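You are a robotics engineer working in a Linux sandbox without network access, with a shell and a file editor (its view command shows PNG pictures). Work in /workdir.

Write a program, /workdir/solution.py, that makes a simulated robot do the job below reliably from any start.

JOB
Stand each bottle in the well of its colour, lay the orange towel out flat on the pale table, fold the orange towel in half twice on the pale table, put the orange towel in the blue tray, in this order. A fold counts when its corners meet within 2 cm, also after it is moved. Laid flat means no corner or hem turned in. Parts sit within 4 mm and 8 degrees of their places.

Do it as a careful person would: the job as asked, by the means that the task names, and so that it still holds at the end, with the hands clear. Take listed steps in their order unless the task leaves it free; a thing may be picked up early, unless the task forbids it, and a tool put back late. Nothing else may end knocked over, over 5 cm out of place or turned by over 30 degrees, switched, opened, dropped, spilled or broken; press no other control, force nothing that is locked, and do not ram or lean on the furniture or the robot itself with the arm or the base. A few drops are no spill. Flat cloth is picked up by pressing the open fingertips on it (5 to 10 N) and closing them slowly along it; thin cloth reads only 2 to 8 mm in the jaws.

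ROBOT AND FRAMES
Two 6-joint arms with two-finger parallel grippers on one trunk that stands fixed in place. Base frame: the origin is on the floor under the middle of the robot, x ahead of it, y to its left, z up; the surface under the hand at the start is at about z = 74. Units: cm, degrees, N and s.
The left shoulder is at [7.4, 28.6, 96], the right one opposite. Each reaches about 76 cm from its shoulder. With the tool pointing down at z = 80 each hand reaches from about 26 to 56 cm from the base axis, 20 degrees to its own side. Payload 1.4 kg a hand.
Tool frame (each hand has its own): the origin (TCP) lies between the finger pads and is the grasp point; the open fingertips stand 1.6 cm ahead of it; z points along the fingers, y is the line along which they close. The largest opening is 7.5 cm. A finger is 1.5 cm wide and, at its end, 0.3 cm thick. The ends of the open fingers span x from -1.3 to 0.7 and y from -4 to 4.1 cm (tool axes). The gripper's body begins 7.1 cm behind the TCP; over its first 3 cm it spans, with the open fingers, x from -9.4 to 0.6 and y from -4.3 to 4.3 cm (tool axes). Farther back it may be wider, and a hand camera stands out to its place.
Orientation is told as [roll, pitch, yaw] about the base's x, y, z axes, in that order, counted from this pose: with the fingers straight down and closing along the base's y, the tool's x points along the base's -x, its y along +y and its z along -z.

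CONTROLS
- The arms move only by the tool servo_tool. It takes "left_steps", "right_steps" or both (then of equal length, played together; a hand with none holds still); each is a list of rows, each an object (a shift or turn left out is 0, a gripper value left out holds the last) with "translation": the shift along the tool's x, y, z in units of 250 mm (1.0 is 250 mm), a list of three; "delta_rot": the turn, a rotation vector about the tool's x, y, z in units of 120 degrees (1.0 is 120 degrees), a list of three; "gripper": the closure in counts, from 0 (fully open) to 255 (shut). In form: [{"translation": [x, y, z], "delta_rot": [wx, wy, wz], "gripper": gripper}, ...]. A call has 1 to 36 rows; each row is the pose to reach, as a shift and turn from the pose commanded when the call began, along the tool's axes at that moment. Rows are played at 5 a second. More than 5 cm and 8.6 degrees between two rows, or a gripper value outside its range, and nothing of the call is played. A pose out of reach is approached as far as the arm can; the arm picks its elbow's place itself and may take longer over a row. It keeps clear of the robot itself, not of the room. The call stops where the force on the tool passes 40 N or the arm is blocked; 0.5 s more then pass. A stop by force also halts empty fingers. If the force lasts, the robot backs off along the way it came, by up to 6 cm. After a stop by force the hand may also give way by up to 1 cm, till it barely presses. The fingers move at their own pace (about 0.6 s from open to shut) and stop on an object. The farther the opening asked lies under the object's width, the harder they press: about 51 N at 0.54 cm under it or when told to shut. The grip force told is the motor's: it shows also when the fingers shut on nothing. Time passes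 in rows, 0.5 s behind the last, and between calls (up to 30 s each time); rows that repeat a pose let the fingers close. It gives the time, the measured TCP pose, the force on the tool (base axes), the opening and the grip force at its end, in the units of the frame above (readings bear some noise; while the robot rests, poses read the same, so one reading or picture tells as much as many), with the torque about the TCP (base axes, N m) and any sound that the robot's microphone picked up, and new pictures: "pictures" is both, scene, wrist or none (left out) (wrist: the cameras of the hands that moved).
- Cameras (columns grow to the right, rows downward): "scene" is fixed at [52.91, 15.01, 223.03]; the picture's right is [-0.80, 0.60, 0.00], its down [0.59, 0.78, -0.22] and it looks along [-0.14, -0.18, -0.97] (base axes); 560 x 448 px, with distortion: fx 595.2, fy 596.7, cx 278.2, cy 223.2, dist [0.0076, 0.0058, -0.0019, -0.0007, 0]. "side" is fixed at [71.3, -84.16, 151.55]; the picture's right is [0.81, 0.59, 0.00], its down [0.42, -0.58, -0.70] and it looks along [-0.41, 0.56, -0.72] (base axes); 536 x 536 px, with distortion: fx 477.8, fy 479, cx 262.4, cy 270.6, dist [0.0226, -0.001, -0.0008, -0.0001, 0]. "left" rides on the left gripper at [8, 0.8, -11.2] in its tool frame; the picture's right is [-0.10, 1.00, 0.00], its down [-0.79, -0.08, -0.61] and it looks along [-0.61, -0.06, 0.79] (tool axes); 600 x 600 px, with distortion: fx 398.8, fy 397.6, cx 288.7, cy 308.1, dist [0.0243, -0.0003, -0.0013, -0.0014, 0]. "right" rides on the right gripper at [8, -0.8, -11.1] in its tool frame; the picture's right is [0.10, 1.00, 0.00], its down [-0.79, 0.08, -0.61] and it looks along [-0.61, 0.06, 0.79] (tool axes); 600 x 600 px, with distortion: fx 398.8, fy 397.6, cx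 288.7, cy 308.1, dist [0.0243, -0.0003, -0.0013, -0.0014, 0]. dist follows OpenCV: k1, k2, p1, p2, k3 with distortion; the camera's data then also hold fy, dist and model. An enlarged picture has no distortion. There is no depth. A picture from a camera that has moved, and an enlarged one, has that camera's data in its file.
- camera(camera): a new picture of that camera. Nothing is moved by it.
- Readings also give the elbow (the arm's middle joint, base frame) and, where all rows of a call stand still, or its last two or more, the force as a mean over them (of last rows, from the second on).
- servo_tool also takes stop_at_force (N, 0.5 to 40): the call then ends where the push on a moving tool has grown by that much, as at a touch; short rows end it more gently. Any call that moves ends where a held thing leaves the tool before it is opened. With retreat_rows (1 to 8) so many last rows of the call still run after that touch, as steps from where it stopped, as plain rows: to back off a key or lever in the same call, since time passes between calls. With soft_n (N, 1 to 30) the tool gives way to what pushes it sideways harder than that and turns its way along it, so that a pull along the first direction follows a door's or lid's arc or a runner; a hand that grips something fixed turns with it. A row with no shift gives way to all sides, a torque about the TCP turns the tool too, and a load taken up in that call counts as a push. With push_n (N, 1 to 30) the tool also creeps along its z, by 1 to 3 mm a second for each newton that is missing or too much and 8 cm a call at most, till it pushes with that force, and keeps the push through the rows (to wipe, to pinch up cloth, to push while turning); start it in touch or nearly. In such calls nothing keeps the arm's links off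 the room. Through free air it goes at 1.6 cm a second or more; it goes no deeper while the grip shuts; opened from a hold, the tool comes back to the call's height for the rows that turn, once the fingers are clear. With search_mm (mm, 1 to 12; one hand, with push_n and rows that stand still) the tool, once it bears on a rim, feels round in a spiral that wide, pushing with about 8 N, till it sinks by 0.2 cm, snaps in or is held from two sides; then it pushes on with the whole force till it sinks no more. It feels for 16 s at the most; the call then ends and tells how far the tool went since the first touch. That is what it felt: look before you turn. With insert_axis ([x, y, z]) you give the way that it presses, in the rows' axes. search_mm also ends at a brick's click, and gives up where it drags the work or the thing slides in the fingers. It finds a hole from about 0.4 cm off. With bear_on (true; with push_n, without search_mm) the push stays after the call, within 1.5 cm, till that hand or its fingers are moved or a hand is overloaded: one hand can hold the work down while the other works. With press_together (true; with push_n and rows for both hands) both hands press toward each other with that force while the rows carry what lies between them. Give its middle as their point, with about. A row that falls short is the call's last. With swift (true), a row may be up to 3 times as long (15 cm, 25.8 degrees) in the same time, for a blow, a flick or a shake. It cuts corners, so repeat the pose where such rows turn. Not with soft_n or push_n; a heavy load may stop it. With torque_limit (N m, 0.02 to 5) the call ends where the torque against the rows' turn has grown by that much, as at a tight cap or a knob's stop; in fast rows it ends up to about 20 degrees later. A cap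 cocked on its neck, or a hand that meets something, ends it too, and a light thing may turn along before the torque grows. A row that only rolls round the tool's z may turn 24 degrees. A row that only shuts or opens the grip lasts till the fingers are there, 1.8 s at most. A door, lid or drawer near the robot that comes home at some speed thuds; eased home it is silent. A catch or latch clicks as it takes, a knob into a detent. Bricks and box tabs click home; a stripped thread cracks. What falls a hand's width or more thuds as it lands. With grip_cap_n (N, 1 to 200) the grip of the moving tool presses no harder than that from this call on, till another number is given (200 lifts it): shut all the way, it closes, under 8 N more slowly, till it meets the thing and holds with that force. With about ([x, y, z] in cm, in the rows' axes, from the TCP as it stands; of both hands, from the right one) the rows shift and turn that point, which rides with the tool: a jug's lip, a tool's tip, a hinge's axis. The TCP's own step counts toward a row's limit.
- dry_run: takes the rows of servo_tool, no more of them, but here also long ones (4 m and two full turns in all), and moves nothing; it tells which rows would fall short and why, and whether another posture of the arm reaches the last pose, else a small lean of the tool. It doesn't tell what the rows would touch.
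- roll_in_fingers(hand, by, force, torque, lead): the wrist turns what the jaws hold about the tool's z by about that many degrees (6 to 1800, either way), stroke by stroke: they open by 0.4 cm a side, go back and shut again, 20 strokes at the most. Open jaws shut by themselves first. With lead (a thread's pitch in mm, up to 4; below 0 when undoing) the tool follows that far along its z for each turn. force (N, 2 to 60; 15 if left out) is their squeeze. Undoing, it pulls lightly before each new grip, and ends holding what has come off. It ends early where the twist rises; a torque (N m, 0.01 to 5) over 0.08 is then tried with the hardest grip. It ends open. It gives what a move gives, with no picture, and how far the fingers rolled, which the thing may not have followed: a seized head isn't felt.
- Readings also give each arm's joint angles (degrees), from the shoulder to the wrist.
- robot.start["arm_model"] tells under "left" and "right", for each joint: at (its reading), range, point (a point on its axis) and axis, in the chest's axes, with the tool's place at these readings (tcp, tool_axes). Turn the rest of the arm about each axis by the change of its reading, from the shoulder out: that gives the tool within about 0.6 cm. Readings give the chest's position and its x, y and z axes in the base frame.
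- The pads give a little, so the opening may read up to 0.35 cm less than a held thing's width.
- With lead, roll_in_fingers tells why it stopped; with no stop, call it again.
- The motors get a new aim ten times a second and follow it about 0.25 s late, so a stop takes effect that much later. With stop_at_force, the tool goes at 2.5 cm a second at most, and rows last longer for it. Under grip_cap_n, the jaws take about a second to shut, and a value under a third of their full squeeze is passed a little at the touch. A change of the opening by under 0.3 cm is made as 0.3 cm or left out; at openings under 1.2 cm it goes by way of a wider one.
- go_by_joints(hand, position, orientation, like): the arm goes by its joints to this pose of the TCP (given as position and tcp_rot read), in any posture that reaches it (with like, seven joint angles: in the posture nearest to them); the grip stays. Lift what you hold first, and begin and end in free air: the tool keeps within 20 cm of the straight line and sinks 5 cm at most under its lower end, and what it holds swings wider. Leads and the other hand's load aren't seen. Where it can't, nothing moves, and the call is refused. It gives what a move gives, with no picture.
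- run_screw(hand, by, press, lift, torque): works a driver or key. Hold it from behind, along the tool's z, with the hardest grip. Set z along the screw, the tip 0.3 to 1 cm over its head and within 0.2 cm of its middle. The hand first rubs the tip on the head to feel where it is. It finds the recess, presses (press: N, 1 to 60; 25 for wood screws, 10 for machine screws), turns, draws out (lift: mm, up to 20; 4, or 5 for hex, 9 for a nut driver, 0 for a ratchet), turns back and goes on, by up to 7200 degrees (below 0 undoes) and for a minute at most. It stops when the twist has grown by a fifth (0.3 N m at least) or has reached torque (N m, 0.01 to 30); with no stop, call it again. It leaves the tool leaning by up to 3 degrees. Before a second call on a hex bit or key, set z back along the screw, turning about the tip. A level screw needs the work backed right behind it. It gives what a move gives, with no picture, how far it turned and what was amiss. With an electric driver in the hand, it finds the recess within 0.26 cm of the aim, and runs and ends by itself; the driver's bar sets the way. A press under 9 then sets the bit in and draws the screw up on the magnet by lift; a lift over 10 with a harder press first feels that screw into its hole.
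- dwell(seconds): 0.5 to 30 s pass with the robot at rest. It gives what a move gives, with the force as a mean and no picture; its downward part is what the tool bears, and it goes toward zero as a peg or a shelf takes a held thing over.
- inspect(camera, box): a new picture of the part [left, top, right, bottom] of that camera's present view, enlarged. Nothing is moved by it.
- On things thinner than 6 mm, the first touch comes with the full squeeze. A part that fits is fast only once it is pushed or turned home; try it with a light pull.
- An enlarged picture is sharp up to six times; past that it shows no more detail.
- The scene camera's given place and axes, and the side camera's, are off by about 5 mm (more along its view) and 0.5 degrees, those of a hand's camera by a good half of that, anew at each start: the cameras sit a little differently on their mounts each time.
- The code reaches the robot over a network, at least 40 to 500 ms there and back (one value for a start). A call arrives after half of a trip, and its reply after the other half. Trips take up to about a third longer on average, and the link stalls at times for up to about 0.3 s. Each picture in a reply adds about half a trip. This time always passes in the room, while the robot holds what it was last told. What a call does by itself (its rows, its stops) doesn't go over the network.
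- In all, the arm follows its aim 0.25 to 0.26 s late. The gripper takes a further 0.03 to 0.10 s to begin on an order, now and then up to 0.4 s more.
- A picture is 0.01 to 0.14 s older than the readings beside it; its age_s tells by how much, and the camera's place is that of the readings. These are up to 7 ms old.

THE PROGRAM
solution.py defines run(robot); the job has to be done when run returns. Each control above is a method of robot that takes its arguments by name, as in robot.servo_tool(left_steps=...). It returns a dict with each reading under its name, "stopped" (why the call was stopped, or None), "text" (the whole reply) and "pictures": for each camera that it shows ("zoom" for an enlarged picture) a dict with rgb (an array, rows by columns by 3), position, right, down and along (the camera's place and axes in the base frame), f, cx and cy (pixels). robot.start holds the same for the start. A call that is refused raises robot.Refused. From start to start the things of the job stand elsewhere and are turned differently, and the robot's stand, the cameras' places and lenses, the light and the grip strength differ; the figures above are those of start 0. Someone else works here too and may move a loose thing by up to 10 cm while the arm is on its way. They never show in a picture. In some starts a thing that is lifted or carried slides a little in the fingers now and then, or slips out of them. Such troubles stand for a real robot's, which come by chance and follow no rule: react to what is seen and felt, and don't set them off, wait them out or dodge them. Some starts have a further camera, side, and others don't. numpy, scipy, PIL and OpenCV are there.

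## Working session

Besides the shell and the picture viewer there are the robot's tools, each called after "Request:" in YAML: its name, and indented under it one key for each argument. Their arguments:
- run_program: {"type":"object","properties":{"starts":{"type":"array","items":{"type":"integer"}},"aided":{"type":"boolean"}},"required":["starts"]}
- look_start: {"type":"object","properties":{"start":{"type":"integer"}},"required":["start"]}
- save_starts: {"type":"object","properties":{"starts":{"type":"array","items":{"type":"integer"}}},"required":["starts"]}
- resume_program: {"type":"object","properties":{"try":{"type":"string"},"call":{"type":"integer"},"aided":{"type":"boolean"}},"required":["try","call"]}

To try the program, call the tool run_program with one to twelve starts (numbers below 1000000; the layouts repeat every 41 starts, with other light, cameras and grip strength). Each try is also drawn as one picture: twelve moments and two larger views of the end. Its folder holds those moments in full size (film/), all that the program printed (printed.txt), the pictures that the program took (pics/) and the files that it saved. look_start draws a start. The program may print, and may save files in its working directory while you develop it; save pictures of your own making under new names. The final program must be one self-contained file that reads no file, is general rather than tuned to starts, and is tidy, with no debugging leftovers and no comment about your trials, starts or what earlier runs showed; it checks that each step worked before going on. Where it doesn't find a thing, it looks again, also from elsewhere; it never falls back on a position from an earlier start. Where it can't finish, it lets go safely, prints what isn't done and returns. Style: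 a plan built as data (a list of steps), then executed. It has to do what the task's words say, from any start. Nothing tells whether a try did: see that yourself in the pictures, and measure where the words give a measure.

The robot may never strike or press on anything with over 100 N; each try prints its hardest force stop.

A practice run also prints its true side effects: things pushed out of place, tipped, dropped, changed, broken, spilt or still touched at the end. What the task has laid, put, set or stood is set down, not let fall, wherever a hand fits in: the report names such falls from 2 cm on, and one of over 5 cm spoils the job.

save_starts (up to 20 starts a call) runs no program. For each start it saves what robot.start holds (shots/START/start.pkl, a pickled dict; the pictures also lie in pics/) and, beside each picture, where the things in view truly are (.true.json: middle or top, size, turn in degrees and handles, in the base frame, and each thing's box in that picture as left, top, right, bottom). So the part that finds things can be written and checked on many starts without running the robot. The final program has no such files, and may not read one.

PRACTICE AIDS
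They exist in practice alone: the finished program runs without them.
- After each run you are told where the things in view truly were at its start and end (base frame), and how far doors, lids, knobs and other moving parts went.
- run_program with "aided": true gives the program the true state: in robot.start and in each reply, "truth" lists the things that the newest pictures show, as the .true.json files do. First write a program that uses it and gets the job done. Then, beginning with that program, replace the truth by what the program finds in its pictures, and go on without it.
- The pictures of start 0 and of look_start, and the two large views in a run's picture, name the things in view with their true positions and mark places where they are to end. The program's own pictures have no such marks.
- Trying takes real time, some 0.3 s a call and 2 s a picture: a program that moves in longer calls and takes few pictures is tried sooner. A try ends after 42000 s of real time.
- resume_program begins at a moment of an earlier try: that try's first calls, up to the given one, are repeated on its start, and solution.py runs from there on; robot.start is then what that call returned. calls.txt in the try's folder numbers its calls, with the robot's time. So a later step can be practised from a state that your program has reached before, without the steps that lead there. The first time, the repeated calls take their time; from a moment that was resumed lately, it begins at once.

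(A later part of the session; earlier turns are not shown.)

```bash
cd /workdir; sed -n 330,520p src/p1_base.py; cat dev/ds.py dev/d0.py dev/f12.py
```

```text
                                   flags=cv2.INTER_LINEAR | cv2.WARP_INVERSE_MAP)
        rows, columns = np.ogrid[:grid.shape[0], :grid.shape[1]]
        flat[H[2, 0] * columns + H[2, 1] * rows + H[2, 2] < 1] = 0
        return flat


def sample(image, pixels):
    pixels = np.asarray(pixels, np.float32)
    flat = pixels.reshape(-1, pixels.shape[-2] if pixels.ndim > 1 else 1, 2)
    values = cv2.remap(np.asarray(image, np.float32), flat, None, cv2.INTER_LINEAR)
    return values.reshape(pixels.shape[:-1] + image.shape[2:])


def blurred(image, sigma):
    return cv2.GaussianBlur(np.asarray(image, np.float32), (0, 0), sigma)


def morph(mask, operation, radius):
    disc = cv2.getStructuringElement(cv2.MORPH_ELLIPSE, (2 * radius + 1,) * 2)
    return cv2.morphologyEx(mask.astype(np.uint8), operation, disc) > 0


def hull_mask(shape, pixels):
    mask = np.zeros(shape[:2], np.uint8)
    corners = np.round(np.clip(pixels, -9000, 9000)).astype(np.int32).reshape(-1, 2)
    return cv2.fillConvexPoly(mask, cv2.convexHull(corners), 1) > 0


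def patches(mask, least=1):
    """The connected parts of a mask with at least so many pixels, the largest first."""
    count, labels, stats, _ = cv2.connectedComponentsWithStats(mask.astype(np.uint8))
    areas = stats[:, cv2.CC_STAT_AREA]
    return [labels == k for k in 1 + np.argsort(-areas[1:count])[:12] if areas[k] >= least]


# ---------------------------------------------------------------- the robot

OUT_OF_REACH = "out of reach"


class Rig:
    """The robot's controls in terms of true poses and calibrated views."""

    def __init__(self, robot):
        self.robot = robot
        self.arms = {hand: Arm(hand, robot.start) for hand in HANDS}
        self.scene = View.of(robot.start["pictures"]["scene"])
        self.balance = {camera: np.ones(3) for camera in ("scene", *HANDS)}

    def call(self, control, **arguments):
        try:
            reply = getattr(self.robot, control)(**arguments)
        except self.robot.Refused as refusal:
            raise Trouble(f"{control} was refused: {refusal}") from None
        for arm in self.arms.values():
            if arm.hand + "_position" in reply:
                arm.take(reply)
        return reply

    def look(self, points):
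        """An enlarged scene picture that takes in these points."""
        px = self.scene.pixel(points)
        size = np.array(self.scene.rgb.shape[1::-1])
        span = size * np.clip((np.ptp(px, axis=0) / size).max(), 1 / 6, 1)
        corner = np.clip((px.min(0) + px.max(0) - span) / 2, 0, size - span)
        if span[0] > 0.9 * size[0]:
            picture = self.call("camera", camera="scene")["pictures"]["scene"]
        else:
            box = [int(v) for v in (*corner, *(corner + span))]
            picture = self.call("inspect", camera="scene", box=box)["pictures"]["zoom"]
        view = View.of(picture)
        view.pose, view.balance = self.scene.pose, self.balance["scene"]
        dbg_view(self, view, "scene")  #dbg
        return view

    def look_around(self, centre, radius):
        return self.look(centre + circle(radius))

    def hand_view(self, hand):
        view = View.of(self.call("camera", camera=hand)["pictures"][hand])
        arm = self.arms[hand]
        view.pose, view.balance = arm.camera_pose(arm.read, arm.errors), self.balance[hand]
        dbg_view(self, view, hand)  #dbg
        return view

    def commands(self, ways, speed):
        """For each hand, the poses to tell it row by row so that it passes its waypoints."""
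        rows = {hand: [] for hand in ways}
        now = {hand: self.arms[hand].told for hand in ways}

        def told(hand, goal, count):
            arm = self.arms[hand]
            return arm.between(now[hand], arm.command(goal), np.linspace(0, 1, count + 1))

        def excess(leg):
            angles = norm(turn_vector(leg.R[:-1].transpose(0, 2, 1) @ leg.R[1:]))
            return max(norm(np.diff(leg.p, axis=0)).max() / min(speed / 5, 4.8), angles.max() / 8.3)

        for goals in zip(*ways.values()):
            count = 12
            for attempt in range(6):
                legs = [told(hand, goal, count) for hand, goal in zip(ways, goals)]
                worst = max(map(excess, legs))
                if attempt and worst <= 1:
                    break
                count = max(1, int(np.ceil(count * worst)))
            for hand, leg in zip(ways, legs):
                rows[hand] += [Pose(p, R) for p, R in zip(leg.p[1:], leg.R[1:])]
                now[hand] = rows[hand][-1]
        return rows

    def steps(self, hand, poses, openings=None):
        origin = self.arms[hand].told
        steps = [{"translation": (local(origin, pose.p) / 25).tolist(),
                  "delta_rot": (turn_vector(origin.R.T @ pose.R) / 120).tolist()} for pose in poses]
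        for step, opening in zip(steps, [] if openings is None else openings):
            step["gripper"] = int(round(255 * np.clip(1 - opening / FULL_OPENING, 0, 1)))
        return steps

    def move(self, ways, speed=23.0, opening=None, rest=0, loaded=False, **options):
        """Lead hands through their waypoints together; gives the reason if that was cut short.

        opening is one width for all rows, or a list of widths for the first rows.
        loaded tells that the hands press or pull, and so may rest away from their aim.
        """
        rows = self.commands(ways, speed)
        count = max(len(next(iter(rows.values()))), np.size(opening)) + rest
        rows = {hand: poses + poses[-1:] * (count - len(poses)) for hand, poses in rows.items()}
        if opening is not None:
            opening = np.pad(np.atleast_1d(opening), (0, count), "edge")
        for first in range(0, count, 36):
            part = slice(first, first + 36)
            widths = None if opening is None else opening[part]
            steps = {hand + "_steps": self.steps(hand, rows[hand][part], widths) for hand in rows}
            reply = self.call("servo_tool", **steps, **options)
            stopped = OUT_OF_REACH if OUT_OF_REACH in reply["text"] else reply["stopped"]
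            for hand in rows:
                arm, goal = self.arms[hand], rows[hand][part][-1]
                if norm(arm.read.p - goal.p) > 1.5 and not (stopped or loaded or options):
                    self.call("dwell", seconds=0.8)
                dbg_move(self, hand, goal, reply, options)  #dbg
                missed = (norm(arm.read.p - goal.p) > 0.45
                          or norm(turn_vector(goal.R.T @ arm.read.R)) > 1.5)
                unturned = norm(turn_vector(goal.R.T @ arm.told.R)) < 1
                if stopped or "push_n" in options or missed and not loaded:
                    arm.told = Pose(arm.read.p, goal.R if options and unturned else arm.read.R)
                else:
                    arm.told = goal
            if stopped:
                return stopped
        return None

    def travel(self, ways, **options):
        """A move that has to run to its end."""
        stopped = self.move(ways, **options)
        if stopped:
            raise Trouble(stopped)

    def go(self, hand, *poses, **options):
        self.travel({hand: poses}, **options)

    def settle(self, hand, goal, tolerance):
        """Make up for what friction and sag leave between a hand and its goal, short of a touch."""
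        arm = self.arms[hand]
        for _ in range(4):
            miss, twist = goal.p - arm.pose.p, turn_vector(goal.R @ arm.pose.R.T)
            there = norm(miss * [1, 1, 0.5]) < tolerance and norm(twist) < 12 * tolerance
            if there or miss[2] < -0.25 and arm.force[2] > 5:
                break
            self.go(hand, Pose(arm.aim.p + 0.8 * miss, turn_by(0.6 * twist) @ arm.aim.R))

    def set_jaws(self, hands, opening, **options):
        return self.move({hand: [self.arms[hand].aim] for hand in hands}, opening=opening,
                         **options)

    def allows(self, hand, poses):
        """Whether the robot's own check finds these poses in reach, one after the other."""
        arm = self.arms[hand]
        steps = self.steps(hand, [arm.command(pose) for pose in poses])
        try:
            text = self.call("dry_run", **{hand + "_steps": steps})["text"]
        except Trouble:
            return False
        dbg("dry run", poses[-1].p, text)  #dbg
        return "fall short" not in text


#!/usr/bin/env python3
# ds.py RUNNO...: dataset of scene views of the folded towel with true corners by layer -> dev/ds/RUN_n.pkl
import sys,re,os,glob,pickle,numpy as np
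os.makedirs('/workdir/dev/ds',exist_ok=True)
def true(l): return np.array(re.search(r'TRUE \[(.*?)\]',l)[1].split(),float).reshape(4,3)
for d in sorted(sum((glob.glob(f'/workdir/runs/{r}*') for r in sys.argv[1:]),[])):
    if not os.path.exists(d+'/log.txt') or not os.path.exists(d+'/views.pkl'): continue
    L=open(d+'/log.txt').read().split('\n');order=None;last=None;step='';want={};glance=None
    for i,l in enumerate(L):
        if 'STEP' in l: step=re.sub(r'^\[.*?\] STEP ','',l)
        if 'STEP lay' in l: order=None
        if '] layers' in l and 'again' not in step and 'fold' in step and last is not None:
            c=last;near=np.argsort(c[:,0])[:2];far=np.argsort(c[:,0])[2:];near=near[np.argsort(-c[near,1])];far=far[np.argsort(-c[far,1])]
            order=[far[0],near[0],near[1],far[1]]
        if '] far edge' in l: glance=int(l[1:].split()[0])
        if 'TRUE' in l:
            last=true(l)
            if 'TOWEL area' in L[i-1]:
                kind='flat' if order is None else 'put' if 'put' in step else 'fold2' if 'again' in step else 'turn' if 'turn' in step else 'fold1'
                want[int(l[1:].split()[0])]=dict(kind=kind,corners=last[order or [0,1,2,3]],glance=glance);glance=None
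    V={}
    with open(d+'/views.pkl','rb') as f:
        while True:
            try: v=pickle.load(f)
            except Exception: break
            if v['name']=='scene': V[v['n']]=v
    prev=None
    for n,w in want.items():
        if n in V:
            name='%s_%d'%(os.path.basename(d).replace('_start','s'),n)
            pickle.dump(dict(w,view=V[n],glance=V.get(w['glance']),prev=prev,name=name),open(f'/workdir/dev/ds/{w["kind"]}_{name}.pkl','wb'));prev=f'{w["kind"]}_{name}'
import sys,glob,os;sys.path.insert(0,'/workdir/dev');os.chdir('/tmp')
from common import *
import sol
from sol import *
def mkview(d):
    v=View(cv2.imdecode(d['jpg'],1),d['K'],Pose(*d['pose']));v.balance=d['balance'];v.tools={h:Pose(*p) for h,p in d['tools'].items()};v.truth=d['truth'];return v
def data(pat):
    out=[]
    for f in sorted(sum((glob.glob(f'/workdir/dev/ds/{p}*.pkl') for p in pat.split(',')),[])):
        d=pickle.load(open(f,'rb'));d['v']=mkview(d['view']);d['key']=os.path.basename(f)[:-4];out.append(d)
    return out
def hid(v): return lambda pts: np.any([hidden_by(h,p,v.pose.p,pts) for h,p in v.tools.items()],axis=0)
LAY=dict(flat=1,fold1=2,turn=2,fold2=4,put=4)
#!/usr/bin/env python3
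# f12.py RUNNO...: classic folds. layers 1=FL 2=NL 3=NR 4=FR. after fold 1: (along, left) of top corner minus bottom corner
import sys,re,os,glob,numpy as np
np.set_printoptions(precision=1,suppress=True,linewidth=220,floatmode='fixed',sign=' ')
def true(l): return np.array(re.search(r'TRUE \[(.*?)\]',l)[1].split(),float).reshape(4,3)
for d in sorted(sum((glob.glob(f'/workdir/runs/{r}*') for r in sys.argv[1:]),[])):
    L=open(d+'/log.txt').read().split('\n');order=None;print(os.path.basename(d),*[l.split('VARIANT')[1] for l in L if 'VARIANT' in l]);tag='';last=None;step=''
    for i,l in enumerate(L):
        if 'STEP' in l: step=re.sub(r'^\[.*?\] STEP ','',l)
        if 'STEP lay' in l: order=None
        if '] layers' in l and 'again' not in step and 'fold' in step:
            c=last;near=np.argsort(c[:,0])[:2];far=np.argsort(c[:,0])[2:];near=near[np.argsort(-c[near,1])];far=far[np.argsort(-c[far,1])]
            order=[far[0],near[0],near[1],far[1]]
        if order is not None and re.search('TROUBLE|far edge|layers',l): tag+=' | '+re.sub(r'^\[.*?\] |array|np.float64|[(),]','',l)[:70]
        if 'TRUE' in l:
            last=true(l);m=re.search(r'TOWEL area (\S+) at \[(.*?)\] (\S+) sides \[(.*?)\] ragged (\S+)',L[i-1])
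            if order is None or not m: continue
            c=last[order];dd=lambda i,j:np.hypot(*(c[i]-c[j])[:2]);S=np.array(m[4].split(),float)
            if dd(0,3)>15:
                y=(c[0]-c[3])[:2];y/=np.linalg.norm(y);x=np.array([y[1],-y[0]]);r=lambda a,b:np.array([(c[a]-c[b])[:2]@x,(c[a]-c[b])[:2]@y,c[a,2]-74])
                print('   ',l[:11],step[:9],'L',r(1,0),'R',r(2,3),'wid %.1f %.1f'%(dd(0,3),dd(1,2)),'sides',S,'rag',m[5],tag if len(tag)<200 else tag[:200])
            else:
                mid=c.mean(0)[:2]-np.array(m[2].split(),float);ang=np.radians(float(m[3])+90*np.arange(4));D=np.c_[np.cos(ang),np.sin(ang)]
                a=D[(D@mid).argmax()];b=np.array([-a[1],a[0]]);r=c-c[0];q=np.c_[r[:,:2]@a,r[:,:2]@b,r[:,2]]
                print('   ',l[:11],step[:9],*q[1:],' 12 %.1f 34 %.1f 23 %.1f 14 %.1f |%.1f %.1f'%(dd(0,1),dd(2,3),dd(1,2),dd(0,3),dd(0,2),dd(1,3)),'sides',S,'rag',m[5],tag[:200])
            tag=''
```

```bash
cd /workdir; for s in 1 6 7 4; do echo == $s; grep -E "STEP|take corners|confirm|layers|dragged|far edge|MEASURED|TROUBLE" runs/076_start$s/log.txt | cut -c1-230 | head -24; done
```

```text
== 1
[0 0s] STEP calibrate the arms and the cameras 1
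[21 25s] STEP find the bottles' holder 1
[24 29s] STEP find the towel and the tray 1
[27 37s] STEP lay the towel out flat 1
[31 48s] dragged [array([-0.57,  0.32, -1.38])]
[56 116s] dragged [array([-0.69, -0.06, -1.08])]
[68 145s] STEP lay the towel out flat 2
[68 145s] take corners 0.19 {'left': (np.float64(56.0), array([-0.04, -0.1 , -0.99])), 'right': (np.float64(-52.0), array([ 0.02,  0.02, -1.  ]))}
[71 152s] confirm left 2.5 73 0
[71 152s] confirm left -2.5 73 0
[72 152s] confirm right 2.5 73 0
[72 152s] confirm right -2.5 69 0
[75 162s] dragged [array([-0.7 , -0.16, -0.27]), array([-0.55,  0.11, -0.68])]
[86 189s] STEP fold the towel in half 1
[86 189s] take corners 2.01 {'left': (np.float64(-91.0), array([ 0.05, -0.1 , -0.99])), 'right': (np.float64(-90.0), array([ 0.05,  0.21, -0.98]))}
[89 195s] confirm left 2.5 73 0
[89 195s] confirm left -2.5 73 0
[90 195s] confirm right 2.5 73 0
[90 195s] confirm right -2.5 73 0
[93 205s] dragged [array([-0.53,  0.17, -0.35]), array([-0.49,  1.05, -0.38])]
[94 206s] layers [0.62, 0.4] [array([ 4.29, -2.61,  0.78]), array([4.24, 2.7 , 0.64])]
[96 208s] far edge [ 56.66 -15.14  74.  ] [-12.2   -0.53   0.  ] 0.27
[104 226s] MEASURED 1 [-0.05  0.01] [ 0.17 -1.36] 1.37
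[104 226s] STEP turn the halved towel 1
== 6
[0 0s] STEP calibrate the arms and the cameras 1
[21 23s] STEP find the bottles' holder 1
[24 25s] STEP find the towel and the tray 1
[27 31s] STEP make room for the towel 1
[37 48s] STEP lay the towel out flat 1
[41 58s] dragged [array([-0.15, -0.39, -0.73])]
[66 123s] dragged [array([-0.46, -0.06, -0.83])]
[78 149s] STEP lay the towel out flat 2
[78 149s] take corners 4.13 {'left': (np.float64(56.0), array([-0.04, -0.1 , -0.99])), 'right': (np.float64(-53.0), array([ 0.15, -0.15, -0.98]))}
[81 156s] confirm left 2.5 73 0
[81 156s] confirm left -2.5 73 0
[82 156s] confirm right 2.5 73 0
[82 156s] confirm right -2.5 64 0
[85 164s] dragged [array([-0.73, -0.18, -0.09]), array([-0.34, -0.33, -0.37])]
[96 192s] STEP fold the towel in half 1
[96 192s] take corners 0.85 {'left': (np.float64(-92.0), array([ 0.05, -0.11, -0.99])), 'right': (np.float64(-91.0), array([ 0.06,  0.21, -0.98]))}
[99 197s] confirm left 2.5 73 0
[99 197s] confirm left -2.5 73 0
[100 197s] confirm right 2.5 73 0
[100 197s] confirm right -2.5 73 0
[103 207s] dragged [array([-0.39,  0.13, -0.17]), array([-0.54,  1.03, -0.14])]
[104 208s] layers [0.4, 0.56] [array([ 4.24, -2.67,  0.85]), array([4.36, 2.77, 0.69])]
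[106 211s] far edge [57.42 -6.92 74.  ] [-12.35  -0.87   0.  ] -0.65
[114 227s] MEASURED 1 [-1.   1.1] [ 0.02 -2.57] 2.57
== 7
[0 0s] STEP calibrate the arms and the cameras 1
[21 27s] STEP find the bottles' holder 1
[24 31s] STEP find the towel and the tray 1
[26 31s] STEP lay the towel out flat 1
[30 46s] dragged [array([-0.29,  0.31, -1.22])]
[55 117s] dragged [array([-0.24,  0.13, -1.43])]
[67 144s] STEP lay the towel out flat 2
[67 144s] take corners 0.61 {'left': (np.float64(58.0), array([ 0.08,  0.07, -0.99])), 'right': (np.float64(-50.0), array([ 0.02,  0.02, -1.  ]))}
[70 152s] confirm left 2.5 73 0
[70 152s] confirm left -2.5 65 0
[71 152s] confirm right 2.5 73 0
[71 152s] confirm right -2.5 70 0
[74 162s] dragged [array([-0.57,  0.25, -0.48]), array([-0.58,  0.04, -0.43])]
[85 190s] STEP fold the towel in half 1
[85 190s] take corners 2.43 {'left': (np.float64(-91.0), array([ 0.05, -0.11, -0.99])), 'right': (np.float64(-91.0), array([ 0.05,  0.21, -0.98]))}
[88 196s] confirm left 2.5 73 0
[88 196s] confirm left -2.5 73 0
[89 196s] confirm right 2.5 73 0
[89 196s] confirm right -2.5 73 0
[92 206s] dragged [array([-0.42,  0.29, -0.68]), array([-0.29,  1.02, -0.36])]
[93 207s] layers [0.58, 0.38] [array([ 4.25, -2.54,  0.84]), array([4.3 , 2.63, 0.68])]
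[95 210s] far edge [ 56.58 -12.04  74.  ] [-12.27  -0.2    0.  ] -0.93
[103 227s] MEASURED 1 [-0.01  0.46] [ 0.07 -1.6 ] 1.6
[103 227s] STEP turn the halved towel 1
== 4
[0 0s] STEP calibrate the arms and the cameras 1
[21 23s] STEP find the bottles' holder 1
[24 27s] STEP find the towel and the tray 1
[27 31s] STEP lay the towel out flat 1
[31 42s] dragged [array([-0.33,  0.4 , -1.03])]
[55 104s] dragged [array([-0.58, -0.48, -0.96])]
[68 133s] STEP lay the towel out flat 2
[68 133s] take corners 0.17 {'left': (np.float64(58.0), array([-0.03, -0.1 , -0.99])), 'right': (np.float64(-50.0), array([ 0.02,  0.02, -1.  ]))}
[71 139s] confirm left 2.5 73 0
[71 139s] confirm left -2.5 72 0
[72 139s] confirm right 2.5 73 0
[72 139s] confirm right -2.5 73 0
[75 148s] dragged [array([-0.66, -0.31, -0.2 ]), array([-0.61, -0.09, -0.27])]
[86 175s] STEP fold the towel in half 1
[86 175s] take corners 3.17 {'left': (np.float64(-91.0), array([ 0.05, -0.21, -0.98])), 'right': (np.float64(-90.0), array([ 0.05,  0.21, -0.98]))}
[89 180s] confirm left 2.5 73 0
[89 180s] confirm left -2.5 73 0
[90 180s] confirm right 2.5 73 0
[90 180s] confirm right -2.5 73 0
[93 190s] dragged [array([-0.38, -0.3 , -0.1 ]), array([-0.36,  1.05, -0.32])]
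[94 191s] layers [0.42, 0.41] [array([ 4.34, -2.28,  0.83]), array([4.13, 2.64, 0.6 ])]
[96 194s] far edge [ 56.05 -12.03  74.  ] [-13.11   0.1    0.  ] 0.36
[104 211s] MEASURED 1 [-0.43  1.52] [ 0.59 -2.38] 2.45
[104 211s] STEP lay the towel out flat 3
```

```bash
cd /workdir; cat dev/s.py | head -30; python3 dev/s2.py 3 500 076_start6:97:106 076_start4:87:96; python3 dev/f12.py 076 | cut -c1-110
```

```text
#!/usr/bin/env python3
# s.py run cols size first last [names]: views and side pictures in order; full scene views skipped
import sys,glob,os;sys.path.insert(0,'/workdir/dev');os.chdir('/tmp')
from v import *
import sol
def items(run,a,b,names=()):
    I=[]
    for v in views(run):
        if not a<=v.n<=b or (names and v.name not in names): continue
        if v.name=='scene':
            c=v.point(np.array(v.rgb.shape[1::-1])/2,74);r=sol.norm(c-v.pose.p)*v.rgb.shape[0]/v.K[0,0]/2
            if r>42 and 'full' not in names: continue
            I.append((v.n,v.from_above(v.rgb,sol.Grid.around(c,r,r/250),74.6)[::-1,::-1],'top'))
        elif os.path.exists(f'/workdir/runs/{run}/d{v.n:03d}_low.jpg'): I.append((v.n,cv2.imread(f'/workdir/runs/{run}/d{v.n:03d}_low.jpg')[...,::-1],v.name[0]))
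        elif v.pose.R[2,2]>-0.3: I.append((v.n,v.rgb[::-1,::-1],v.name[0]))
        else: I.append((v.n,v.rgb[30:480,75:525],v.name[0]))
    for f in glob.glob(f'/workdir/runs/{run}/d*_side.jpg'):
        n=int(os.path.basename(f)[1:].split('_')[0])
        if a<=n<=b and (not names or 'side' in names): I.append((n,cv2.imread(f)[...,::-1],'side'))
    return sorted(I,key=lambda i:i[0])
if __name__=='__main__':
    a=sys.argv;I=[(r.split('start')[1]+':%d%s'%(n,k[0]),im) for r in a[1].split(',') for n,im,k in items(r,int(a[4]),int(a[5]),a[6:])]
    montage([i[1] for i in I],int(a[2]),'/workdir/viz/a.jpg',[i[0] for i in I],int(a[3]));print(len(I))
6
076_start1
    [104 226s]  fold the  L [-0.2 -0.1  2.1] R [ 0.4  1.3  1.1] wid 29.6 28.2 sides [ 29.5  22.2  29.3  22.0] 
    [113 251s]  turn the  L [-0.2 -0.0  2.0] R [ 0.2  1.2  1.1] wid 29.6 28.4 sides [ 21.9  29.2  22.1  29.3] 
    [131 286s]  fold the  [-0.0  0.4  0.6] [ 0.0  1.4  1.1] [ 0.0 -0.3  2.4]  12 0.4 34 1.7 23 1.0 14 0.3 |1.4
    [150 326s]  put the t [ 0.9  1.0  0.6] [ 0.9  1.7  1.2] [ 1.8 -0.1  2.1]  12 1.3 34 2.0 23 0.7 14 1.8 |1.9
076_start10
    [103 219s]  fold the  L [-1.1  0.8  2.3] R [ 0.1  2.3  1.2] wid 29.5 28.0 sides [ 29.6  22.5  30.3  21.3] 
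    [216 483s]  fold the  L [-0.4  0.8  2.2] R [ 0.6  1.8  0.9] wid 29.5 28.5 sides [ 29.5  22.2  30.2  21.7] 
    [225 506s]  turn the  L [-0.4  0.9  2.2] R [ 0.6  1.7  0.9] wid 29.6 28.8 sides [ 21.6  29.9  21.4  29.8] 
    [244 541s]  fold the  L [-0.4  0.8  1.2] R [-0.6 23.0  1.7] wid 22.4 0.3 sides [ 21.9  15.4  22.1  13.8] r
076_start11
    [104 218s]  fold the  L [-0.2  0.7  2.4] R [ 1.0  2.2  1.6] wid 29.5 28.0 sides [ 29.8  21.6  30.2  21.8] 
076_start12
    [181 407s]  fold the  L [-1.2  1.3  2.0] R [ 0.4  2.3  1.1] wid 28.8 27.8 sides [ 29.8  22.1  29.9  21.3] 
    [301 702s]  fold the  L [-0.3  1.2  1.1] R [ 1.5  2.0  0.6] wid 29.7 28.9 sides [ 30.0  21.3  30.4  22.1] 
076_start13
    [103 208s]  fold the  L [-0.2 -0.2  1.6] R [ 0.5  2.0  0.9] wid 29.5 27.3 sides [ 29.6  22.1  29.1  22.3] 
    [179 386s]  fold the  L [ 0.2 -0.1  1.2] R [ 0.3  0.5  1.2] wid 29.8 29.2 sides [ 29.6  22.4  29.5  22.4] 
    [291 652s]  fold the  L [-1.0  0.3  2.4] R [ 1.5  2.6  0.4] wid 29.5 27.4 sides [ 29.5  20.9  29.3  21.9] 
076_start2
    [282 574s]  fold the  L [-1.7  1.4  1.7] R [ 0.5  2.7  0.9] wid 29.2 28.0 sides [ 29.8  21.9  30.6  19.9] 
076_start3
076_start4
    [104 211s]  fold the  L [-0.8  1.2  2.0] R [ 0.6  2.5  1.0] wid 29.6 28.4 sides [ 29.4  21.9  31.0  21.1] 
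076_start5
    [129 290s]  fold the  L [-0.6  0.8  2.4] R [ 0.8  2.5  1.0] wid 29.7 28.1 sides [ 28.9  21.7  30.7  21.8] 
    [284 692s]  fold the  L [-1.0  0.6  2.8] R [ 1.1  2.8  1.1] wid 29.9 27.8 sides [ 29.4  21.3  30.8  21.6] 
076_start6
    [114 227s]  fold the  L [-1.2  1.1  1.9] R [ 0.5  2.7  1.3] wid 29.5 28.0 sides [ 29.7  22.4  29.5  22.4] 
    [191 401s]  fold the  L [-0.7  1.3  1.6] R [ 0.8  2.0  0.8] wid 29.9 29.2 sides [ 29.9  22.1  31.0  21.7] 
076_start7
    [103 227s]  fold the  L [ 0.0  0.4  1.9] R [ 0.4  1.5  0.9] wid 29.5 28.4 sides [ 29.1  22.8  29.6  21.6] 
    [112 251s]  turn the  L [ 0.0  0.5  1.9] R [ 0.3  1.4  0.9] wid 29.5 28.6 sides [ 21.5  29.6  21.6  29.6] 
    [126 276s]  fold the  L [-0.3  0.7  1.9] R [ 0.1  0.8  1.7] wid 28.8 28.7 sides [ 21.4  29.2  21.8  28.9] 
    [144 311s]  fold the  [-0.1  0.9  0.7] [-0.2  1.6  1.2] [-0.2 -0.2  2.7]  12 0.9 34 1.8 23 0.7 14 0.3 |1.6
    [221 501s]  fold the  L [-0.5  0.6  1.9] R [ 0.4  2.0  1.4] wid 29.6 28.2 sides [ 29.0  22.6  29.9  21.1] 
    [230 524s]  turn the  L [-0.6  0.7  1.9] R [ 0.2  1.7  1.5] wid 29.5 28.5 sides [ 21.7  29.7  21.3  29.6] 
    [244 550s]  fold the  L [-0.8  0.7  1.9] R [-0.1  1.3  2.2] wid 28.9 28.3 sides [ 21.7  28.8  22.3  28.6] 
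    [262 584s]  fold the  [-0.5  0.9  0.6] [-0.2  1.5  1.1] [-0.3 -0.2  2.0]  12 1.0 34 1.7 23 0.7 14 0.4 |1.5
076_start9
    [221 522s]  fold the  L [-0.6  1.0  0.5] R [ 0.7  1.5  1.6] wid 29.4 28.9 sides [ 29.8  22.2  30.6  21.1] 
```

View /workdir/viz/a.jpg

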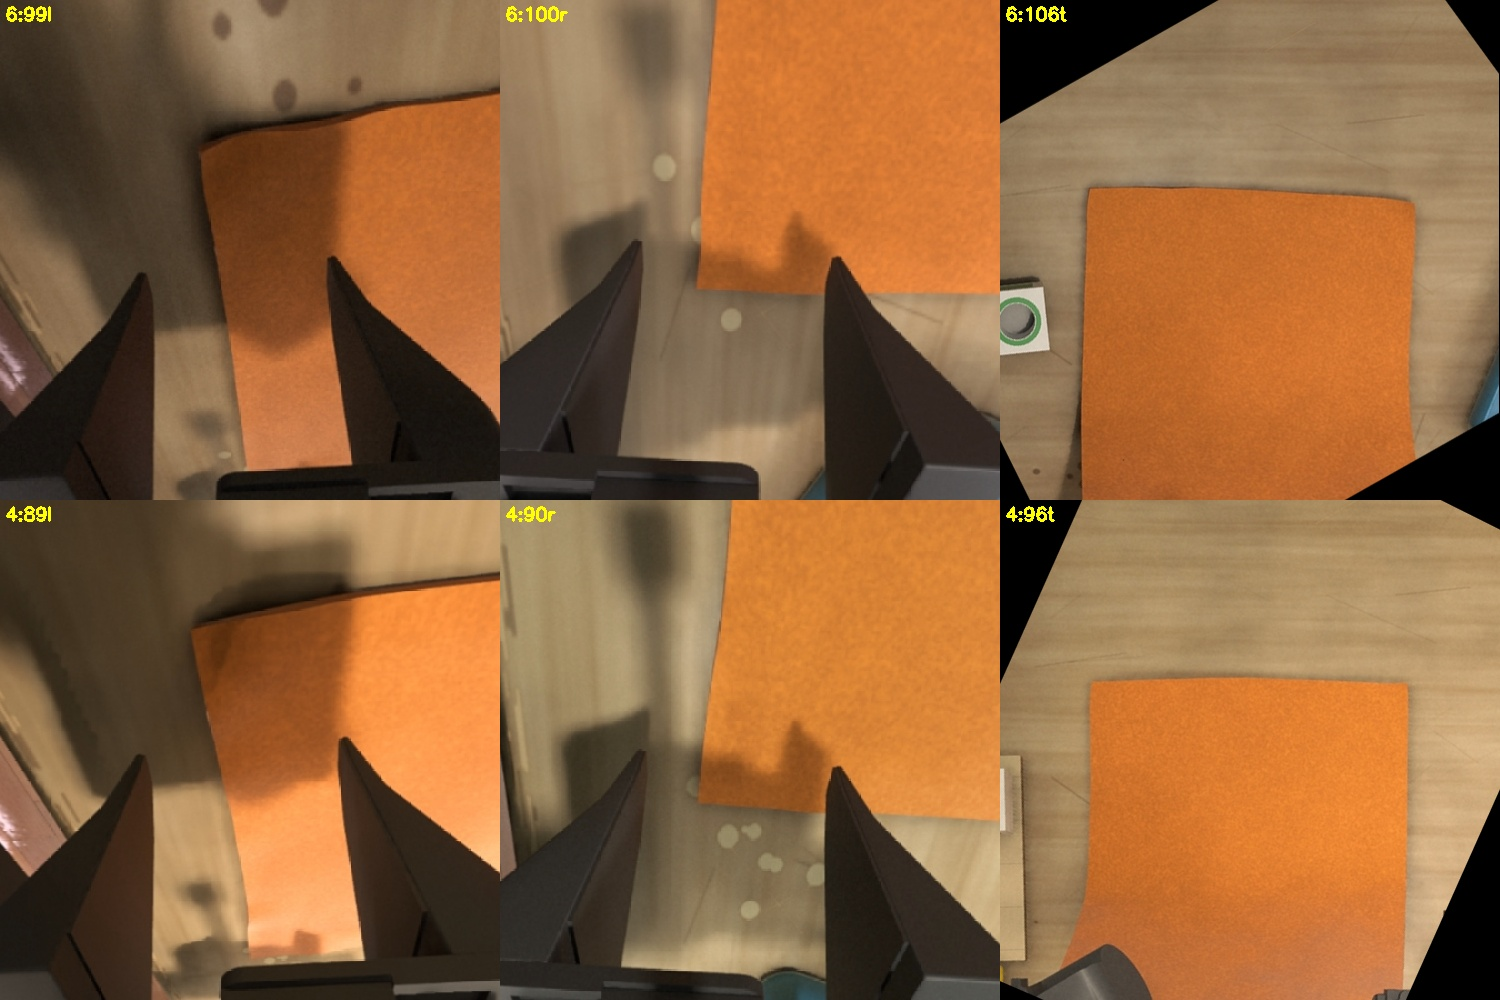

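```bash
cd /workdir; cat > dev/e1.py <<'E'
#!/usr/bin/env python3
# e1.py RUNNO: error budget of fold 1
import sys,re,glob,os;sys.path.insert(0,'/workdir/dev')
from d0 import *
from v import views
np.set_printoptions(precision=2,suppress=True,linewidth=240,floatmode='fixed',sign=' ')
def tc(v): return np.array(v.truth['orange towel']['own_corners'],float)
def handcorner(v,guess,z):
    g=Grid.around(guess,6,0.04);m=mask_from_above(v,coloured(v,'orange'),g,z)
    m=morph(m,cv2.MORPH_OPEN,2);P=g.point(np.argwhere(m));return P
rows=[]
for d in sorted(sum((glob.glob(f'/workdir/runs/{r}*') for r in sys.argv[1:]),[])):
    run=os.path.basename(d);L=open(d+'/log.txt').read().split('\n');V=views(run);N=lambda l:int(l[1:].split()[0])
    step=''
    for i,l in enumerate(L):
        if 'STEP' in l: step=l;n0=N(l)
        if 'far edge' in l and 'again' not in step:
            ng=N(l);far=np.array(re.search(r'\[([^\]]*)\] \[',l.split('far edge')[1])[1].split(),float)
            flat=[v for v in V if v.n<=n0 and v.name=='scene'][-1];H={v.name:v for v in V if n0<v.n<ng and v.name!='scene'}
            gl=[v for v in V if v.n==ng][0];nm=[N(x) for x in L[i:] if 'MEASURED 1' in x]
            if not nm: continue
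            end=[v for v in V if v.n==nm[0]][0]
            sh=fit_sheet(find_towel(flat,hid(flat)));near=edge_between(*sh.corners[:2]);T=tc(flat)
            o=[norm((T-c)[:,:2]).argmin() for c in sh.corners];T=T[o];G=tc(gl)[o];E=tc(end)[o]
            off=(sh.corners-T)@near.R
            e=[]
            for k,(h,s) in enumerate(HANDS.items()):
                v=H[h];P=handcorner(v,sh.corners[k],TABLE_Z+0.45);q=local(Pose(sh.corners[k],near.R),P)[:,:2]*[-1,s]
                c=q[q.sum(1).argmax()];e.append(c*[-1,s])
            # far estimate minus truth at the glance; motion of far corners after the glance
            fe=(far-G[2:].mean(0))@near.R;mv=(E[2:].mean(0)-G[2:].mean(0))@near.R
            y=unit((E[3]-E[2])*[1,1,0]);x=np.cross(y,UP);bL,bR=(E[0]-E[3])@y,(E[1]-E[2])@y;aL,aR=(E[0]-E[3])@x,(E[1]-E[2])@x
            dr=[x for x in L[:i] if 'dragged' in x][-1];dr=np.array(re.findall(r'-?\d+\.\d*',dr.split('dragged')[1]),float).reshape(2,3)
            print(run[9:].rjust(2),'b',np.array([bL,bR]),'a',np.array([aL,aR]),'| hand-scene b',np.array([e[0][1],e[1][1]]),'a',np.array([e[0][0],e[1][0]]),'| off b',off[:,1],'fe',fe[:2],'mv',mv[:2],'drag',dr[:,1],'w',sh.sides[[0,2]])
            rows.append([bL,bR,aL,aR,e[0][1],e[1][1],e[0][0],e[1][0],off[0,1],off[1,1],fe[1],mv[1],dr[0,1],dr[1,1],sh.sides[0],sh.sides[2],fe[0],mv[0],off[0,0],off[1,0]])
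R=np.array(rows);np.save('/tmp/e1.npy',R);print(R.mean(0));print(R.std(0))
E
python3 dev/build.py tw >/dev/null; python3 dev/e1.py 076
```

```text
 1 b [-0.10  1.30] a [-0.20  0.39] | hand-scene b [-0.57 -0.28] a [-0.55  0.04] | off b [-0.20  0.14 -0.46 -0.61] fe [ 0.66 -0.38] mv [ 0.05  0.05] drag [ 0.17  1.05] w [ 28.76  29.45]
10 b [ 0.76  2.31] a [-1.13  0.12] | hand-scene b [-0.20 -0.12] a [-0.36  0.20] | off b [ 0.23  0.37  1.05  0.61] fe [ 0.27  0.79] mv [ 0.15  0.00] drag [ 0.09  1.01] w [ 28.87  29.37]
10 b [ 0.80  1.81] a [-0.41  0.58] | hand-scene b [-0.20 -0.12] a [-0.32  0.16] | off b [ 0.14  0.44  0.97  0.76] fe [ 0.30  0.87] mv [-0.05  0.00] drag [-0.28  0.93] w [ 28.50  29.29]
11 b [ 0.70  2.20] a [-0.20  1.00] | hand-scene b [ 0.12  0.08] a [-0.28  0.28] | off b [ 0.16  0.12  0.85  1.12] fe [-0.14  0.68] mv [-0.15  0.75] drag [-0.06  1.08] w [ 28.94  29.56]
12 b [ 1.29  2.33] a [-1.18  0.45] | hand-scene b [-0.39 -0.31] a [ 0.10 -0.20] | off b [-0.01  0.24  0.04  0.05] fe [ 0.02  0.01] mv [ 0.48 -0.18] drag [ 0.04  0.70] w [ 28.67  29.27]
12 b [ 1.17  1.96] a [-0.32  1.51] | hand-scene b [-0.44  0.11] a [ 0.03 -0.17] | off b [ 0.07  0.05  0.12  0.14] fe [-0.34  0.27] mv [ 0.10  0.01] drag [-0.37  0.61] w [ 29.09  29.48]
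13 b [-0.21  2.02] a [-0.19  0.51] | hand-scene b [-1.16 -0.06] a [-0.07 -0.40] | off b [ 0.11  0.15  0.27  0.15] fe [-0.02  0.26] mv [ 0.15  0.11] drag [ 0.15  1.03] w [ 29.10  29.54]
13 b [-0.08  0.54] a [ 0.21  0.34] | hand-scene b [-0.71 -0.12] a [ 0.15 -0.47] | off b [-0.10  0.18  0.13  0.03] fe [-0.10  0.10] mv [ 0.09  0.11] drag [-0.48  0.59] w [ 28.76  29.56]
13 b [ 0.30  2.55] a [-1.03  1.46] | hand-scene b [-0.86 -0.11] a [ 0.22 -0.23] | off b [ 0.03  0.24  0.23  0.20] fe [ 0.20  0.14] mv [ 0.05  0.41] drag [-0.99 -0.79] w [ 28.66  29.30]
 2 b [ 1.40  2.68] a [-1.69  0.46] | hand-scene b [-0.58  0.03] a [-0.08 -0.05] | off b [-1.02 -0.97 -3.10 -2.92] fe [ 0.40 -2.43] mv [-0.13  0.18] drag [-0.89 -0.08] w [ 29.04  29.07]
 4 b [ 1.22  2.49] a [-0.77  0.57] | hand-scene b [-0.44 -0.40] a [-0.15  0.09] | off b [ 0.03  0.10 -0.32 -0.33] fe [-0.20 -0.18] mv [-0.35  0.25] drag [-0.30  1.05] w [ 28.73  29.58]
 5 b [ 0.83  2.46] a [-0.55  0.75] | hand-scene b [-1.06 -0.40] a [-0.39 -0.07] | off b [-0.53 -0.41 -1.33 -1.55] fe [ 0.58 -1.29] mv [-0.05  0.05] drag [-0.50  1.13] w [ 28.06  29.35]
 5 b [ 0.59  2.81] a [-1.00  1.08] | hand-scene b [-0.87 -0.48] a [-0.58 -0.17] | off b [-0.61 -0.42 -1.22 -1.56] fe [ 0.59 -1.19] mv [ 0.30  0.14] drag [-0.52  1.23] w [ 28.63  29.37]
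 6 b [ 1.13  2.74] a [-1.17  0.54] | hand-scene b [-0.40  0.08] a [ 0.05 -0.12] | off b [-0.26 -0.29 -0.31 -0.39] fe [-0.57 -0.39] mv [ 0.25  0.01] drag [ 0.13  1.03] w [ 29.26  29.54]
 6 b [ 1.27  2.03] a [-0.75  0.83] | hand-scene b [-0.20  0.44] a [-0.03  0.01] | off b [-0.35 -0.47 -0.39 -0.39] fe [-0.77 -0.32] mv [-0.05  0.05] drag [-0.51  0.23] w [ 29.16  29.81]
 7 b [ 0.40  1.50] a [ 0.00  0.40] | hand-scene b [-0.28  0.24] a [-0.20  0.16] | off b [-0.34 -0.17 -0.31 -0.61] fe [ 1.19 -0.52] mv [ 0.00 -0.05] drag [ 0.29  1.02] w [ 29.14  29.30]
 7 b [ 0.59  2.01] a [-0.51  0.35] | hand-scene b [-0.21  0.17] a [-0.27  0.32] | off b [-0.40 -0.12 -0.46 -0.74] fe [ 1.09 -0.46] mv [-0.05 -0.10] drag [ 0.15  1.10] w [ 28.83  29.31]
 9 b [ 1.01  1.49] a [-0.59  0.72] | hand-scene b [-0.24 -0.12] a [-0.24 -0.12] | off b [ 0.20  0.18  0.49  0.51] fe [ 0.16  0.36] mv [-0.25  0.45] drag [ 0.05  1.19] w [ 29.12  29.32]
[ 0.73  2.07 -0.64  0.67 -0.48 -0.08 -0.17 -0.04 -0.16 -0.04 -0.20  0.12 -0.21  0.78 28.85 29.42  0.18  0.03 -0.02 -0.08]
[ 0.49  0.56  0.48  0.37  0.33  0.24  0.22  0.21  0.33  0.35  0.79  0.22  0.37  0.51  0.29  0.16  0.51  0.19  0.67  0.53]
```

```bash
cd /workdir; python3 - <<'E'
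import numpy as np
np.set_printoptions(precision=2,suppress=True,linewidth=200)
R=np.load('/tmp/e1.npy');n='bL bR aL aR eL eR eaL eaR offL offR fe mv dL dR wn wf fea mva offaL offaR'.split()
C=np.corrcoef(R.T)
for k in range(4): print(n[k],{n[j]:round(C[k,j],2).item() for j in range(len(n)) if j!=k and abs(C[k,j])>.3})
D=dict(zip(n,R.T))
def fit(y,xs):
    X=np.c_[np.ones(len(y)),np.array([D[x] for x in xs]).T];c=np.linalg.lstsq(X,y,rcond=None)[0];print(xs,c,'res',(y-X@c).std().round(2),'of',y.std().round(2))
fit(D['bL'],['eL']);fit(D['bL'],['eL','dL']);fit(D['bL'],['eL','dL','mv']);fit(D['bR'],['eR','dR','mv']);fit(D['bR'],['eL','eR','dL','dR'])
m=(D['bL']+D['bR'])/2;D['e']=(D['eL']+D['eR'])/2;D['d']=(D['dL']+D['dR'])/2;D['rot']=D['aR']-D['aL'];D['ea']=D['eaL']-D['eaR']
fit(m,['e','d','mv']);fit(m,['rot']);fit(m,['ea']);fit(D['rot'],['ea']);fit(D['bR']-D['bL'],['eL','eR','wn'])
E
```

```text
bL {'bR': 0.53, 'aL': -0.63, 'eL': 0.43, 'offR': -0.37, 'fea': -0.37, 'offaR': -0.49}
bR {'bL': 0.53, 'aL': -0.79, 'offR': -0.4, 'fe': -0.36}
aL {'bL': -0.63, 'bR': -0.79, 'offL': 0.38, 'offR': 0.42, 'fe': 0.43, 'dL': 0.37, 'dR': 0.37, 'wf': 0.4, 'offaR': 0.37}
aR {'mv': 0.43, 'dL': -0.54, 'dR': -0.4}
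['eL'] [1.03 0.63] res 0.44 of 0.49
['eL', 'dL'] [ 1.03  0.87 -0.56] res 0.4 of 0.49
['eL', 'dL', 'mv'] [ 1.13  0.98 -0.7  -0.63] res 0.38 of 0.49
['eR', 'dR', 'mv'] [ 2.2  -0.55 -0.23  0.09] res 0.54 of 0.56
['eL', 'eR', 'dL', 'dR'] [ 1.97  0.1  -0.39 -0.47  0.03] res 0.53 of 0.56
['e', 'd', 'mv'] [ 1.55  0.22 -0.27 -0.1 ] res 0.45 of 0.46
['rot'] [0.62 0.6 ] res 0.28 of 0.46
['ea'] [ 1.38 -0.12] res 0.46 of 0.46
['ea'] [1.34 0.29] res 0.6 of 0.61
['eL', 'eR', 'wn'] [ 0.41 -0.8  -0.17  0.02] res 0.43 of 0.51
```

```bash
cd /workdir; sed -n '/far edge/,/MEASURED 1/p' runs/076_start6/log.txt | head -34 | cut -c1-250; grep -B14 -m1 '] layers' runs/076_start6/log.txt | cut -c1-250
```

```text
[106 211s] far edge [57.42 -6.92 74.  ] [-12.35  -0.87   0.  ] -0.65
[106 211s]   carry [('l', array([35.59,  7.18, 90.  ]), array([0., 0., 0.])), ('r', array([ 34.13, -15.97,  90.  ]), array([0., 0., 0.]))] 0.3
[106 211s]   carry [('l', array([44.57,  6.61, 87.5 ]), array([0., 0., 0.])), ('r', array([ 43.11, -16.54,  87.5 ]), array([0., 0., 0.]))] 0.16
[106 211s]   carry [('l', array([50.56,  6.23, 80.5 ]), array([0., 0., 0.])), ('r', array([ 49.1 , -16.92,  80.5 ]), array([0., 0., 0.]))] 0.11
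[107 215s]    mv l tip [50.71  6.22 80.75] err [ 0.16 -0.03  0.27] 0.54 F [-4.7  3.5  0.3] w 0.4   
[107 215s]    mv r tip [ 48.96 -17.34  80.64] err [-0.12 -0.41  0.14] 0.72 F [-2.8  0.3 -0.2] w 0.56   
[107 215s]   carry [('l', array([53.55,  6.05, 76.  ]), array([ -1., -15.,   0.])), ('r', array([ 52.09, -17.11,  76.  ]), array([0., 0., 0.]))] 0.39
[108 217s]    mv l tip [53.18  6.2  75.77] err [-0.29  0.15 -0.25] 1.49 F [-3.   1.4  0.6] w 0.4   
[108 217s]    mv r tip [ 52.25 -17.42  76.16] err [ 0.18 -0.29  0.17] 0.79 F [-3.2 -0.2  0.9] w 0.56   
[109 218s]    mv l tip [56.02  5.85 76.89] err [ 0.13 -0.08  0.15] 0.28 F [-4.6  1.9  0.6] w 5.52   
[109 218s]    mv r tip [ 54.83 -17.51  76.36] err [ 0.28 -0.24  0.24] 0.75 F [-5.6 -0.1  0.9] w 5.52   
[110 222s]    mv l tip [60.18  5.83 80.84] err [-0.01 -0.03  0.05] 0.31 F [-4.4  2.3  0.9] w 5.52   
[110 222s]    mv r tip [ 59.16 -17.75  80.18] err [ 0.11 -0.29  0.07] 0.89 F [-5.8 -0.1  0.1] w 5.52   
[111 223s]    mv l tip [56.84  9.07 87.53] err [-0.29  0.2  -0.49] 1.51 F [ 6.2 -4.1  1. ] w 5.52   
[111 223s]    mv r tip [ 55.93 -17.87  87.8 ] err [-0.1  -0.41 -0.19] 0.61 F [3.3 0.1 0.9] w 5.52   
[112 227s]    mv l tip [19.2   7.58 97.86] err [ 0.18  0.09 -0.14] 1.5 F [ 1.9 -2.8  0.7] w 5.52   
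[112 227s]    mv r tip [ 23.27 -49.89  98.38] err [0.57 0.02 0.35] 0.46 F [ 2.1 -1.7  2. ] w 5.52   
[113 227s] tray 0.08 [ 45.75 -43.44  74.  ] 156.99
[114 227s] MEASURED 1 [-1.   1.1] [ 0.02 -2.57] 2.57
[183 384s] far edge [55.91 -8.07 74.  ] [-13.27   0.03   0.  ] -0.13
[183 384s]   carry [('l', array([33.74,  5.75, 90.  ]), array([0., 0., 0.])), ('r', array([ 32.71, -17.64,  90.  ]), array([0., 0., 0.]))] 0.08
[183 384s]   carry [('l', array([42.73,  5.36, 87.5 ]), array([0., 0., 0.])), ('r', array([ 41.7 , -18.04,  87.5 ]), array([0., 0., 0.]))] 0.11
[183 384s]   carry [('l', array([48.72,  5.09, 80.5 ]), array([0., 0., 0.])), ('r', array([ 47.7, -18.3,  80.5]), array([0., 0., 0.]))] 0.07
[184 388s]    mv l tip [48.99  5.17 80.73] err [0.29 0.06 0.24] 0.26 F [-4.9  2.7  0.1] w 0.6   
[184 388s]    mv r tip [ 47.71 -18.33  80.42] err [ 0.03 -0.02 -0.07] 0.4 F [-3.7 -0.9  0.3] w 0.4   
[184 388s]   carry [('l', array([51.72,  4.96, 76.  ]), array([0., 0., 0.])), ('r', array([ 50.69, -18.43,  76.  ]), array([0., 0., 0.]))] 0.03
[185 390s]    mv l tip [51.74  5.12 76.1 ] err [0.05 0.14 0.11] 0.26 F [-6.4  2.5  0.4] w 0.6   
[185 390s]    mv r tip [ 50.6  -18.46  76.09] err [-0.08 -0.01  0.1 ] 0.53 F [-3.2 -0.4  1.7] w 0.4   
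[186 391s]    mv l tip [54.17  4.96 76.33] err [-0.01  0.07  0.22] 0.43 F [-5.7  1.8 -0.3] w 5.5   
[186 391s]    mv r tip [ 53.09 -18.71  76.24] err [-0.07 -0.17  0.12] 0.73 F [-4.9 -0.7  0.6] w 5.5   
[187 395s]    mv l tip [55.63  6.05 79.56] err [ 0.06 -0.11 -0.07] 0.33 F [-2.6  1.4  0.1] w 5.5   
[187 395s]    mv r tip [ 57.64 -18.93  80.17] err [-0.02 -0.23  0.05] 0.67 F [-7.2 -1.  -0.3] w 5.5   
[188 396s]    mv l tip [52.56  8.99 88.22] err [ 0.01 -0.19  0.22] 0.46 F [ 6.1 -2.3  1.3] w 5.5   
[188 396s]    mv r tip [ 54.52 -18.77  87.84] err [-0.11 -0.07 -0.16] 0.25 F [-3.   0.  -1.2] w 5.5   
[97 196s]    mv r tip [ 25.26 -17.65  88.86] err [-0.24  0.28 -0.05] 0.43 F [ 1.8 -0.1  1.2] w 6.22   
[98 197s]    mv l tip [26.17  5.21 79.67] err [-0.05 -0.3   0.22] 0.5 F [ 0.  -0.2  1.3] w 6.2   
[98 197s]    mv r tip [ 25.44 -17.64  79.7 ] err [-0.06  0.29  0.21] 0.52 F [0.1 1.3 1.3] w 6.22   
[99 197s] confirm left 2.5 73 0
[99 197s] confirm left -2.5 73 0
[100 197s] confirm right 2.5 73 0
[100 197s] confirm right -2.5 73 0
[101 199s]    mv l tip [26.26  5.51 74.7 ] err [0.05 0.01 0.25] 0.45 F [-1.6 -0.2  2.2] w 6.2   
[101 199s]    mv r tip [ 25.68 -17.84  74.6 ] err [0.18 0.07 0.11] 0.69 F [-1.1 -0.2  1.3] w 6.22   
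[102 203s]    mv l tip [28.95  5.69 74.68] err [-0.34  0.15  0.38] 1.34 F [-3.3  0.1  9.6] w 0.42 {'push_n': 6, 'insert_axis': [0.10438521064158733, -0.05233595624294382, 0.9931589376748555]}  
[103 207s]    mv r tip [ 28.22 -17.2   74.55] err [-0.36  0.6   0.18] 2.43 F [-3.1 -0.5  9.3] w 0.6 {'push_n': 6, 'insert_axis': [-0.20762675507137576, -0.05233595624294382, 0.9768070834421028]}  
[103 207s] dragged [array([-0.39,  0.13, -0.17]), array([-0.54,  1.03, -0.14])]
[104 208s]    mv l tip [29.32  5.46 77.8 ] err [ 0.34 -0.23 -0.38] 0.58 F [ 0.9 -0.3 -1.3] w 0.4   
[104 208s]    mv r tip [ 28.56 -17.61  77.64] err [ 0.34 -0.39 -0.42] 0.49 F [ 0.5 -0.2 -1.5] w 0.56   
[104 208s] layers [0.4, 0.56] [array([ 4.24, -2.67,  0.85]), array([4.36, 2.77, 0.69])]
```

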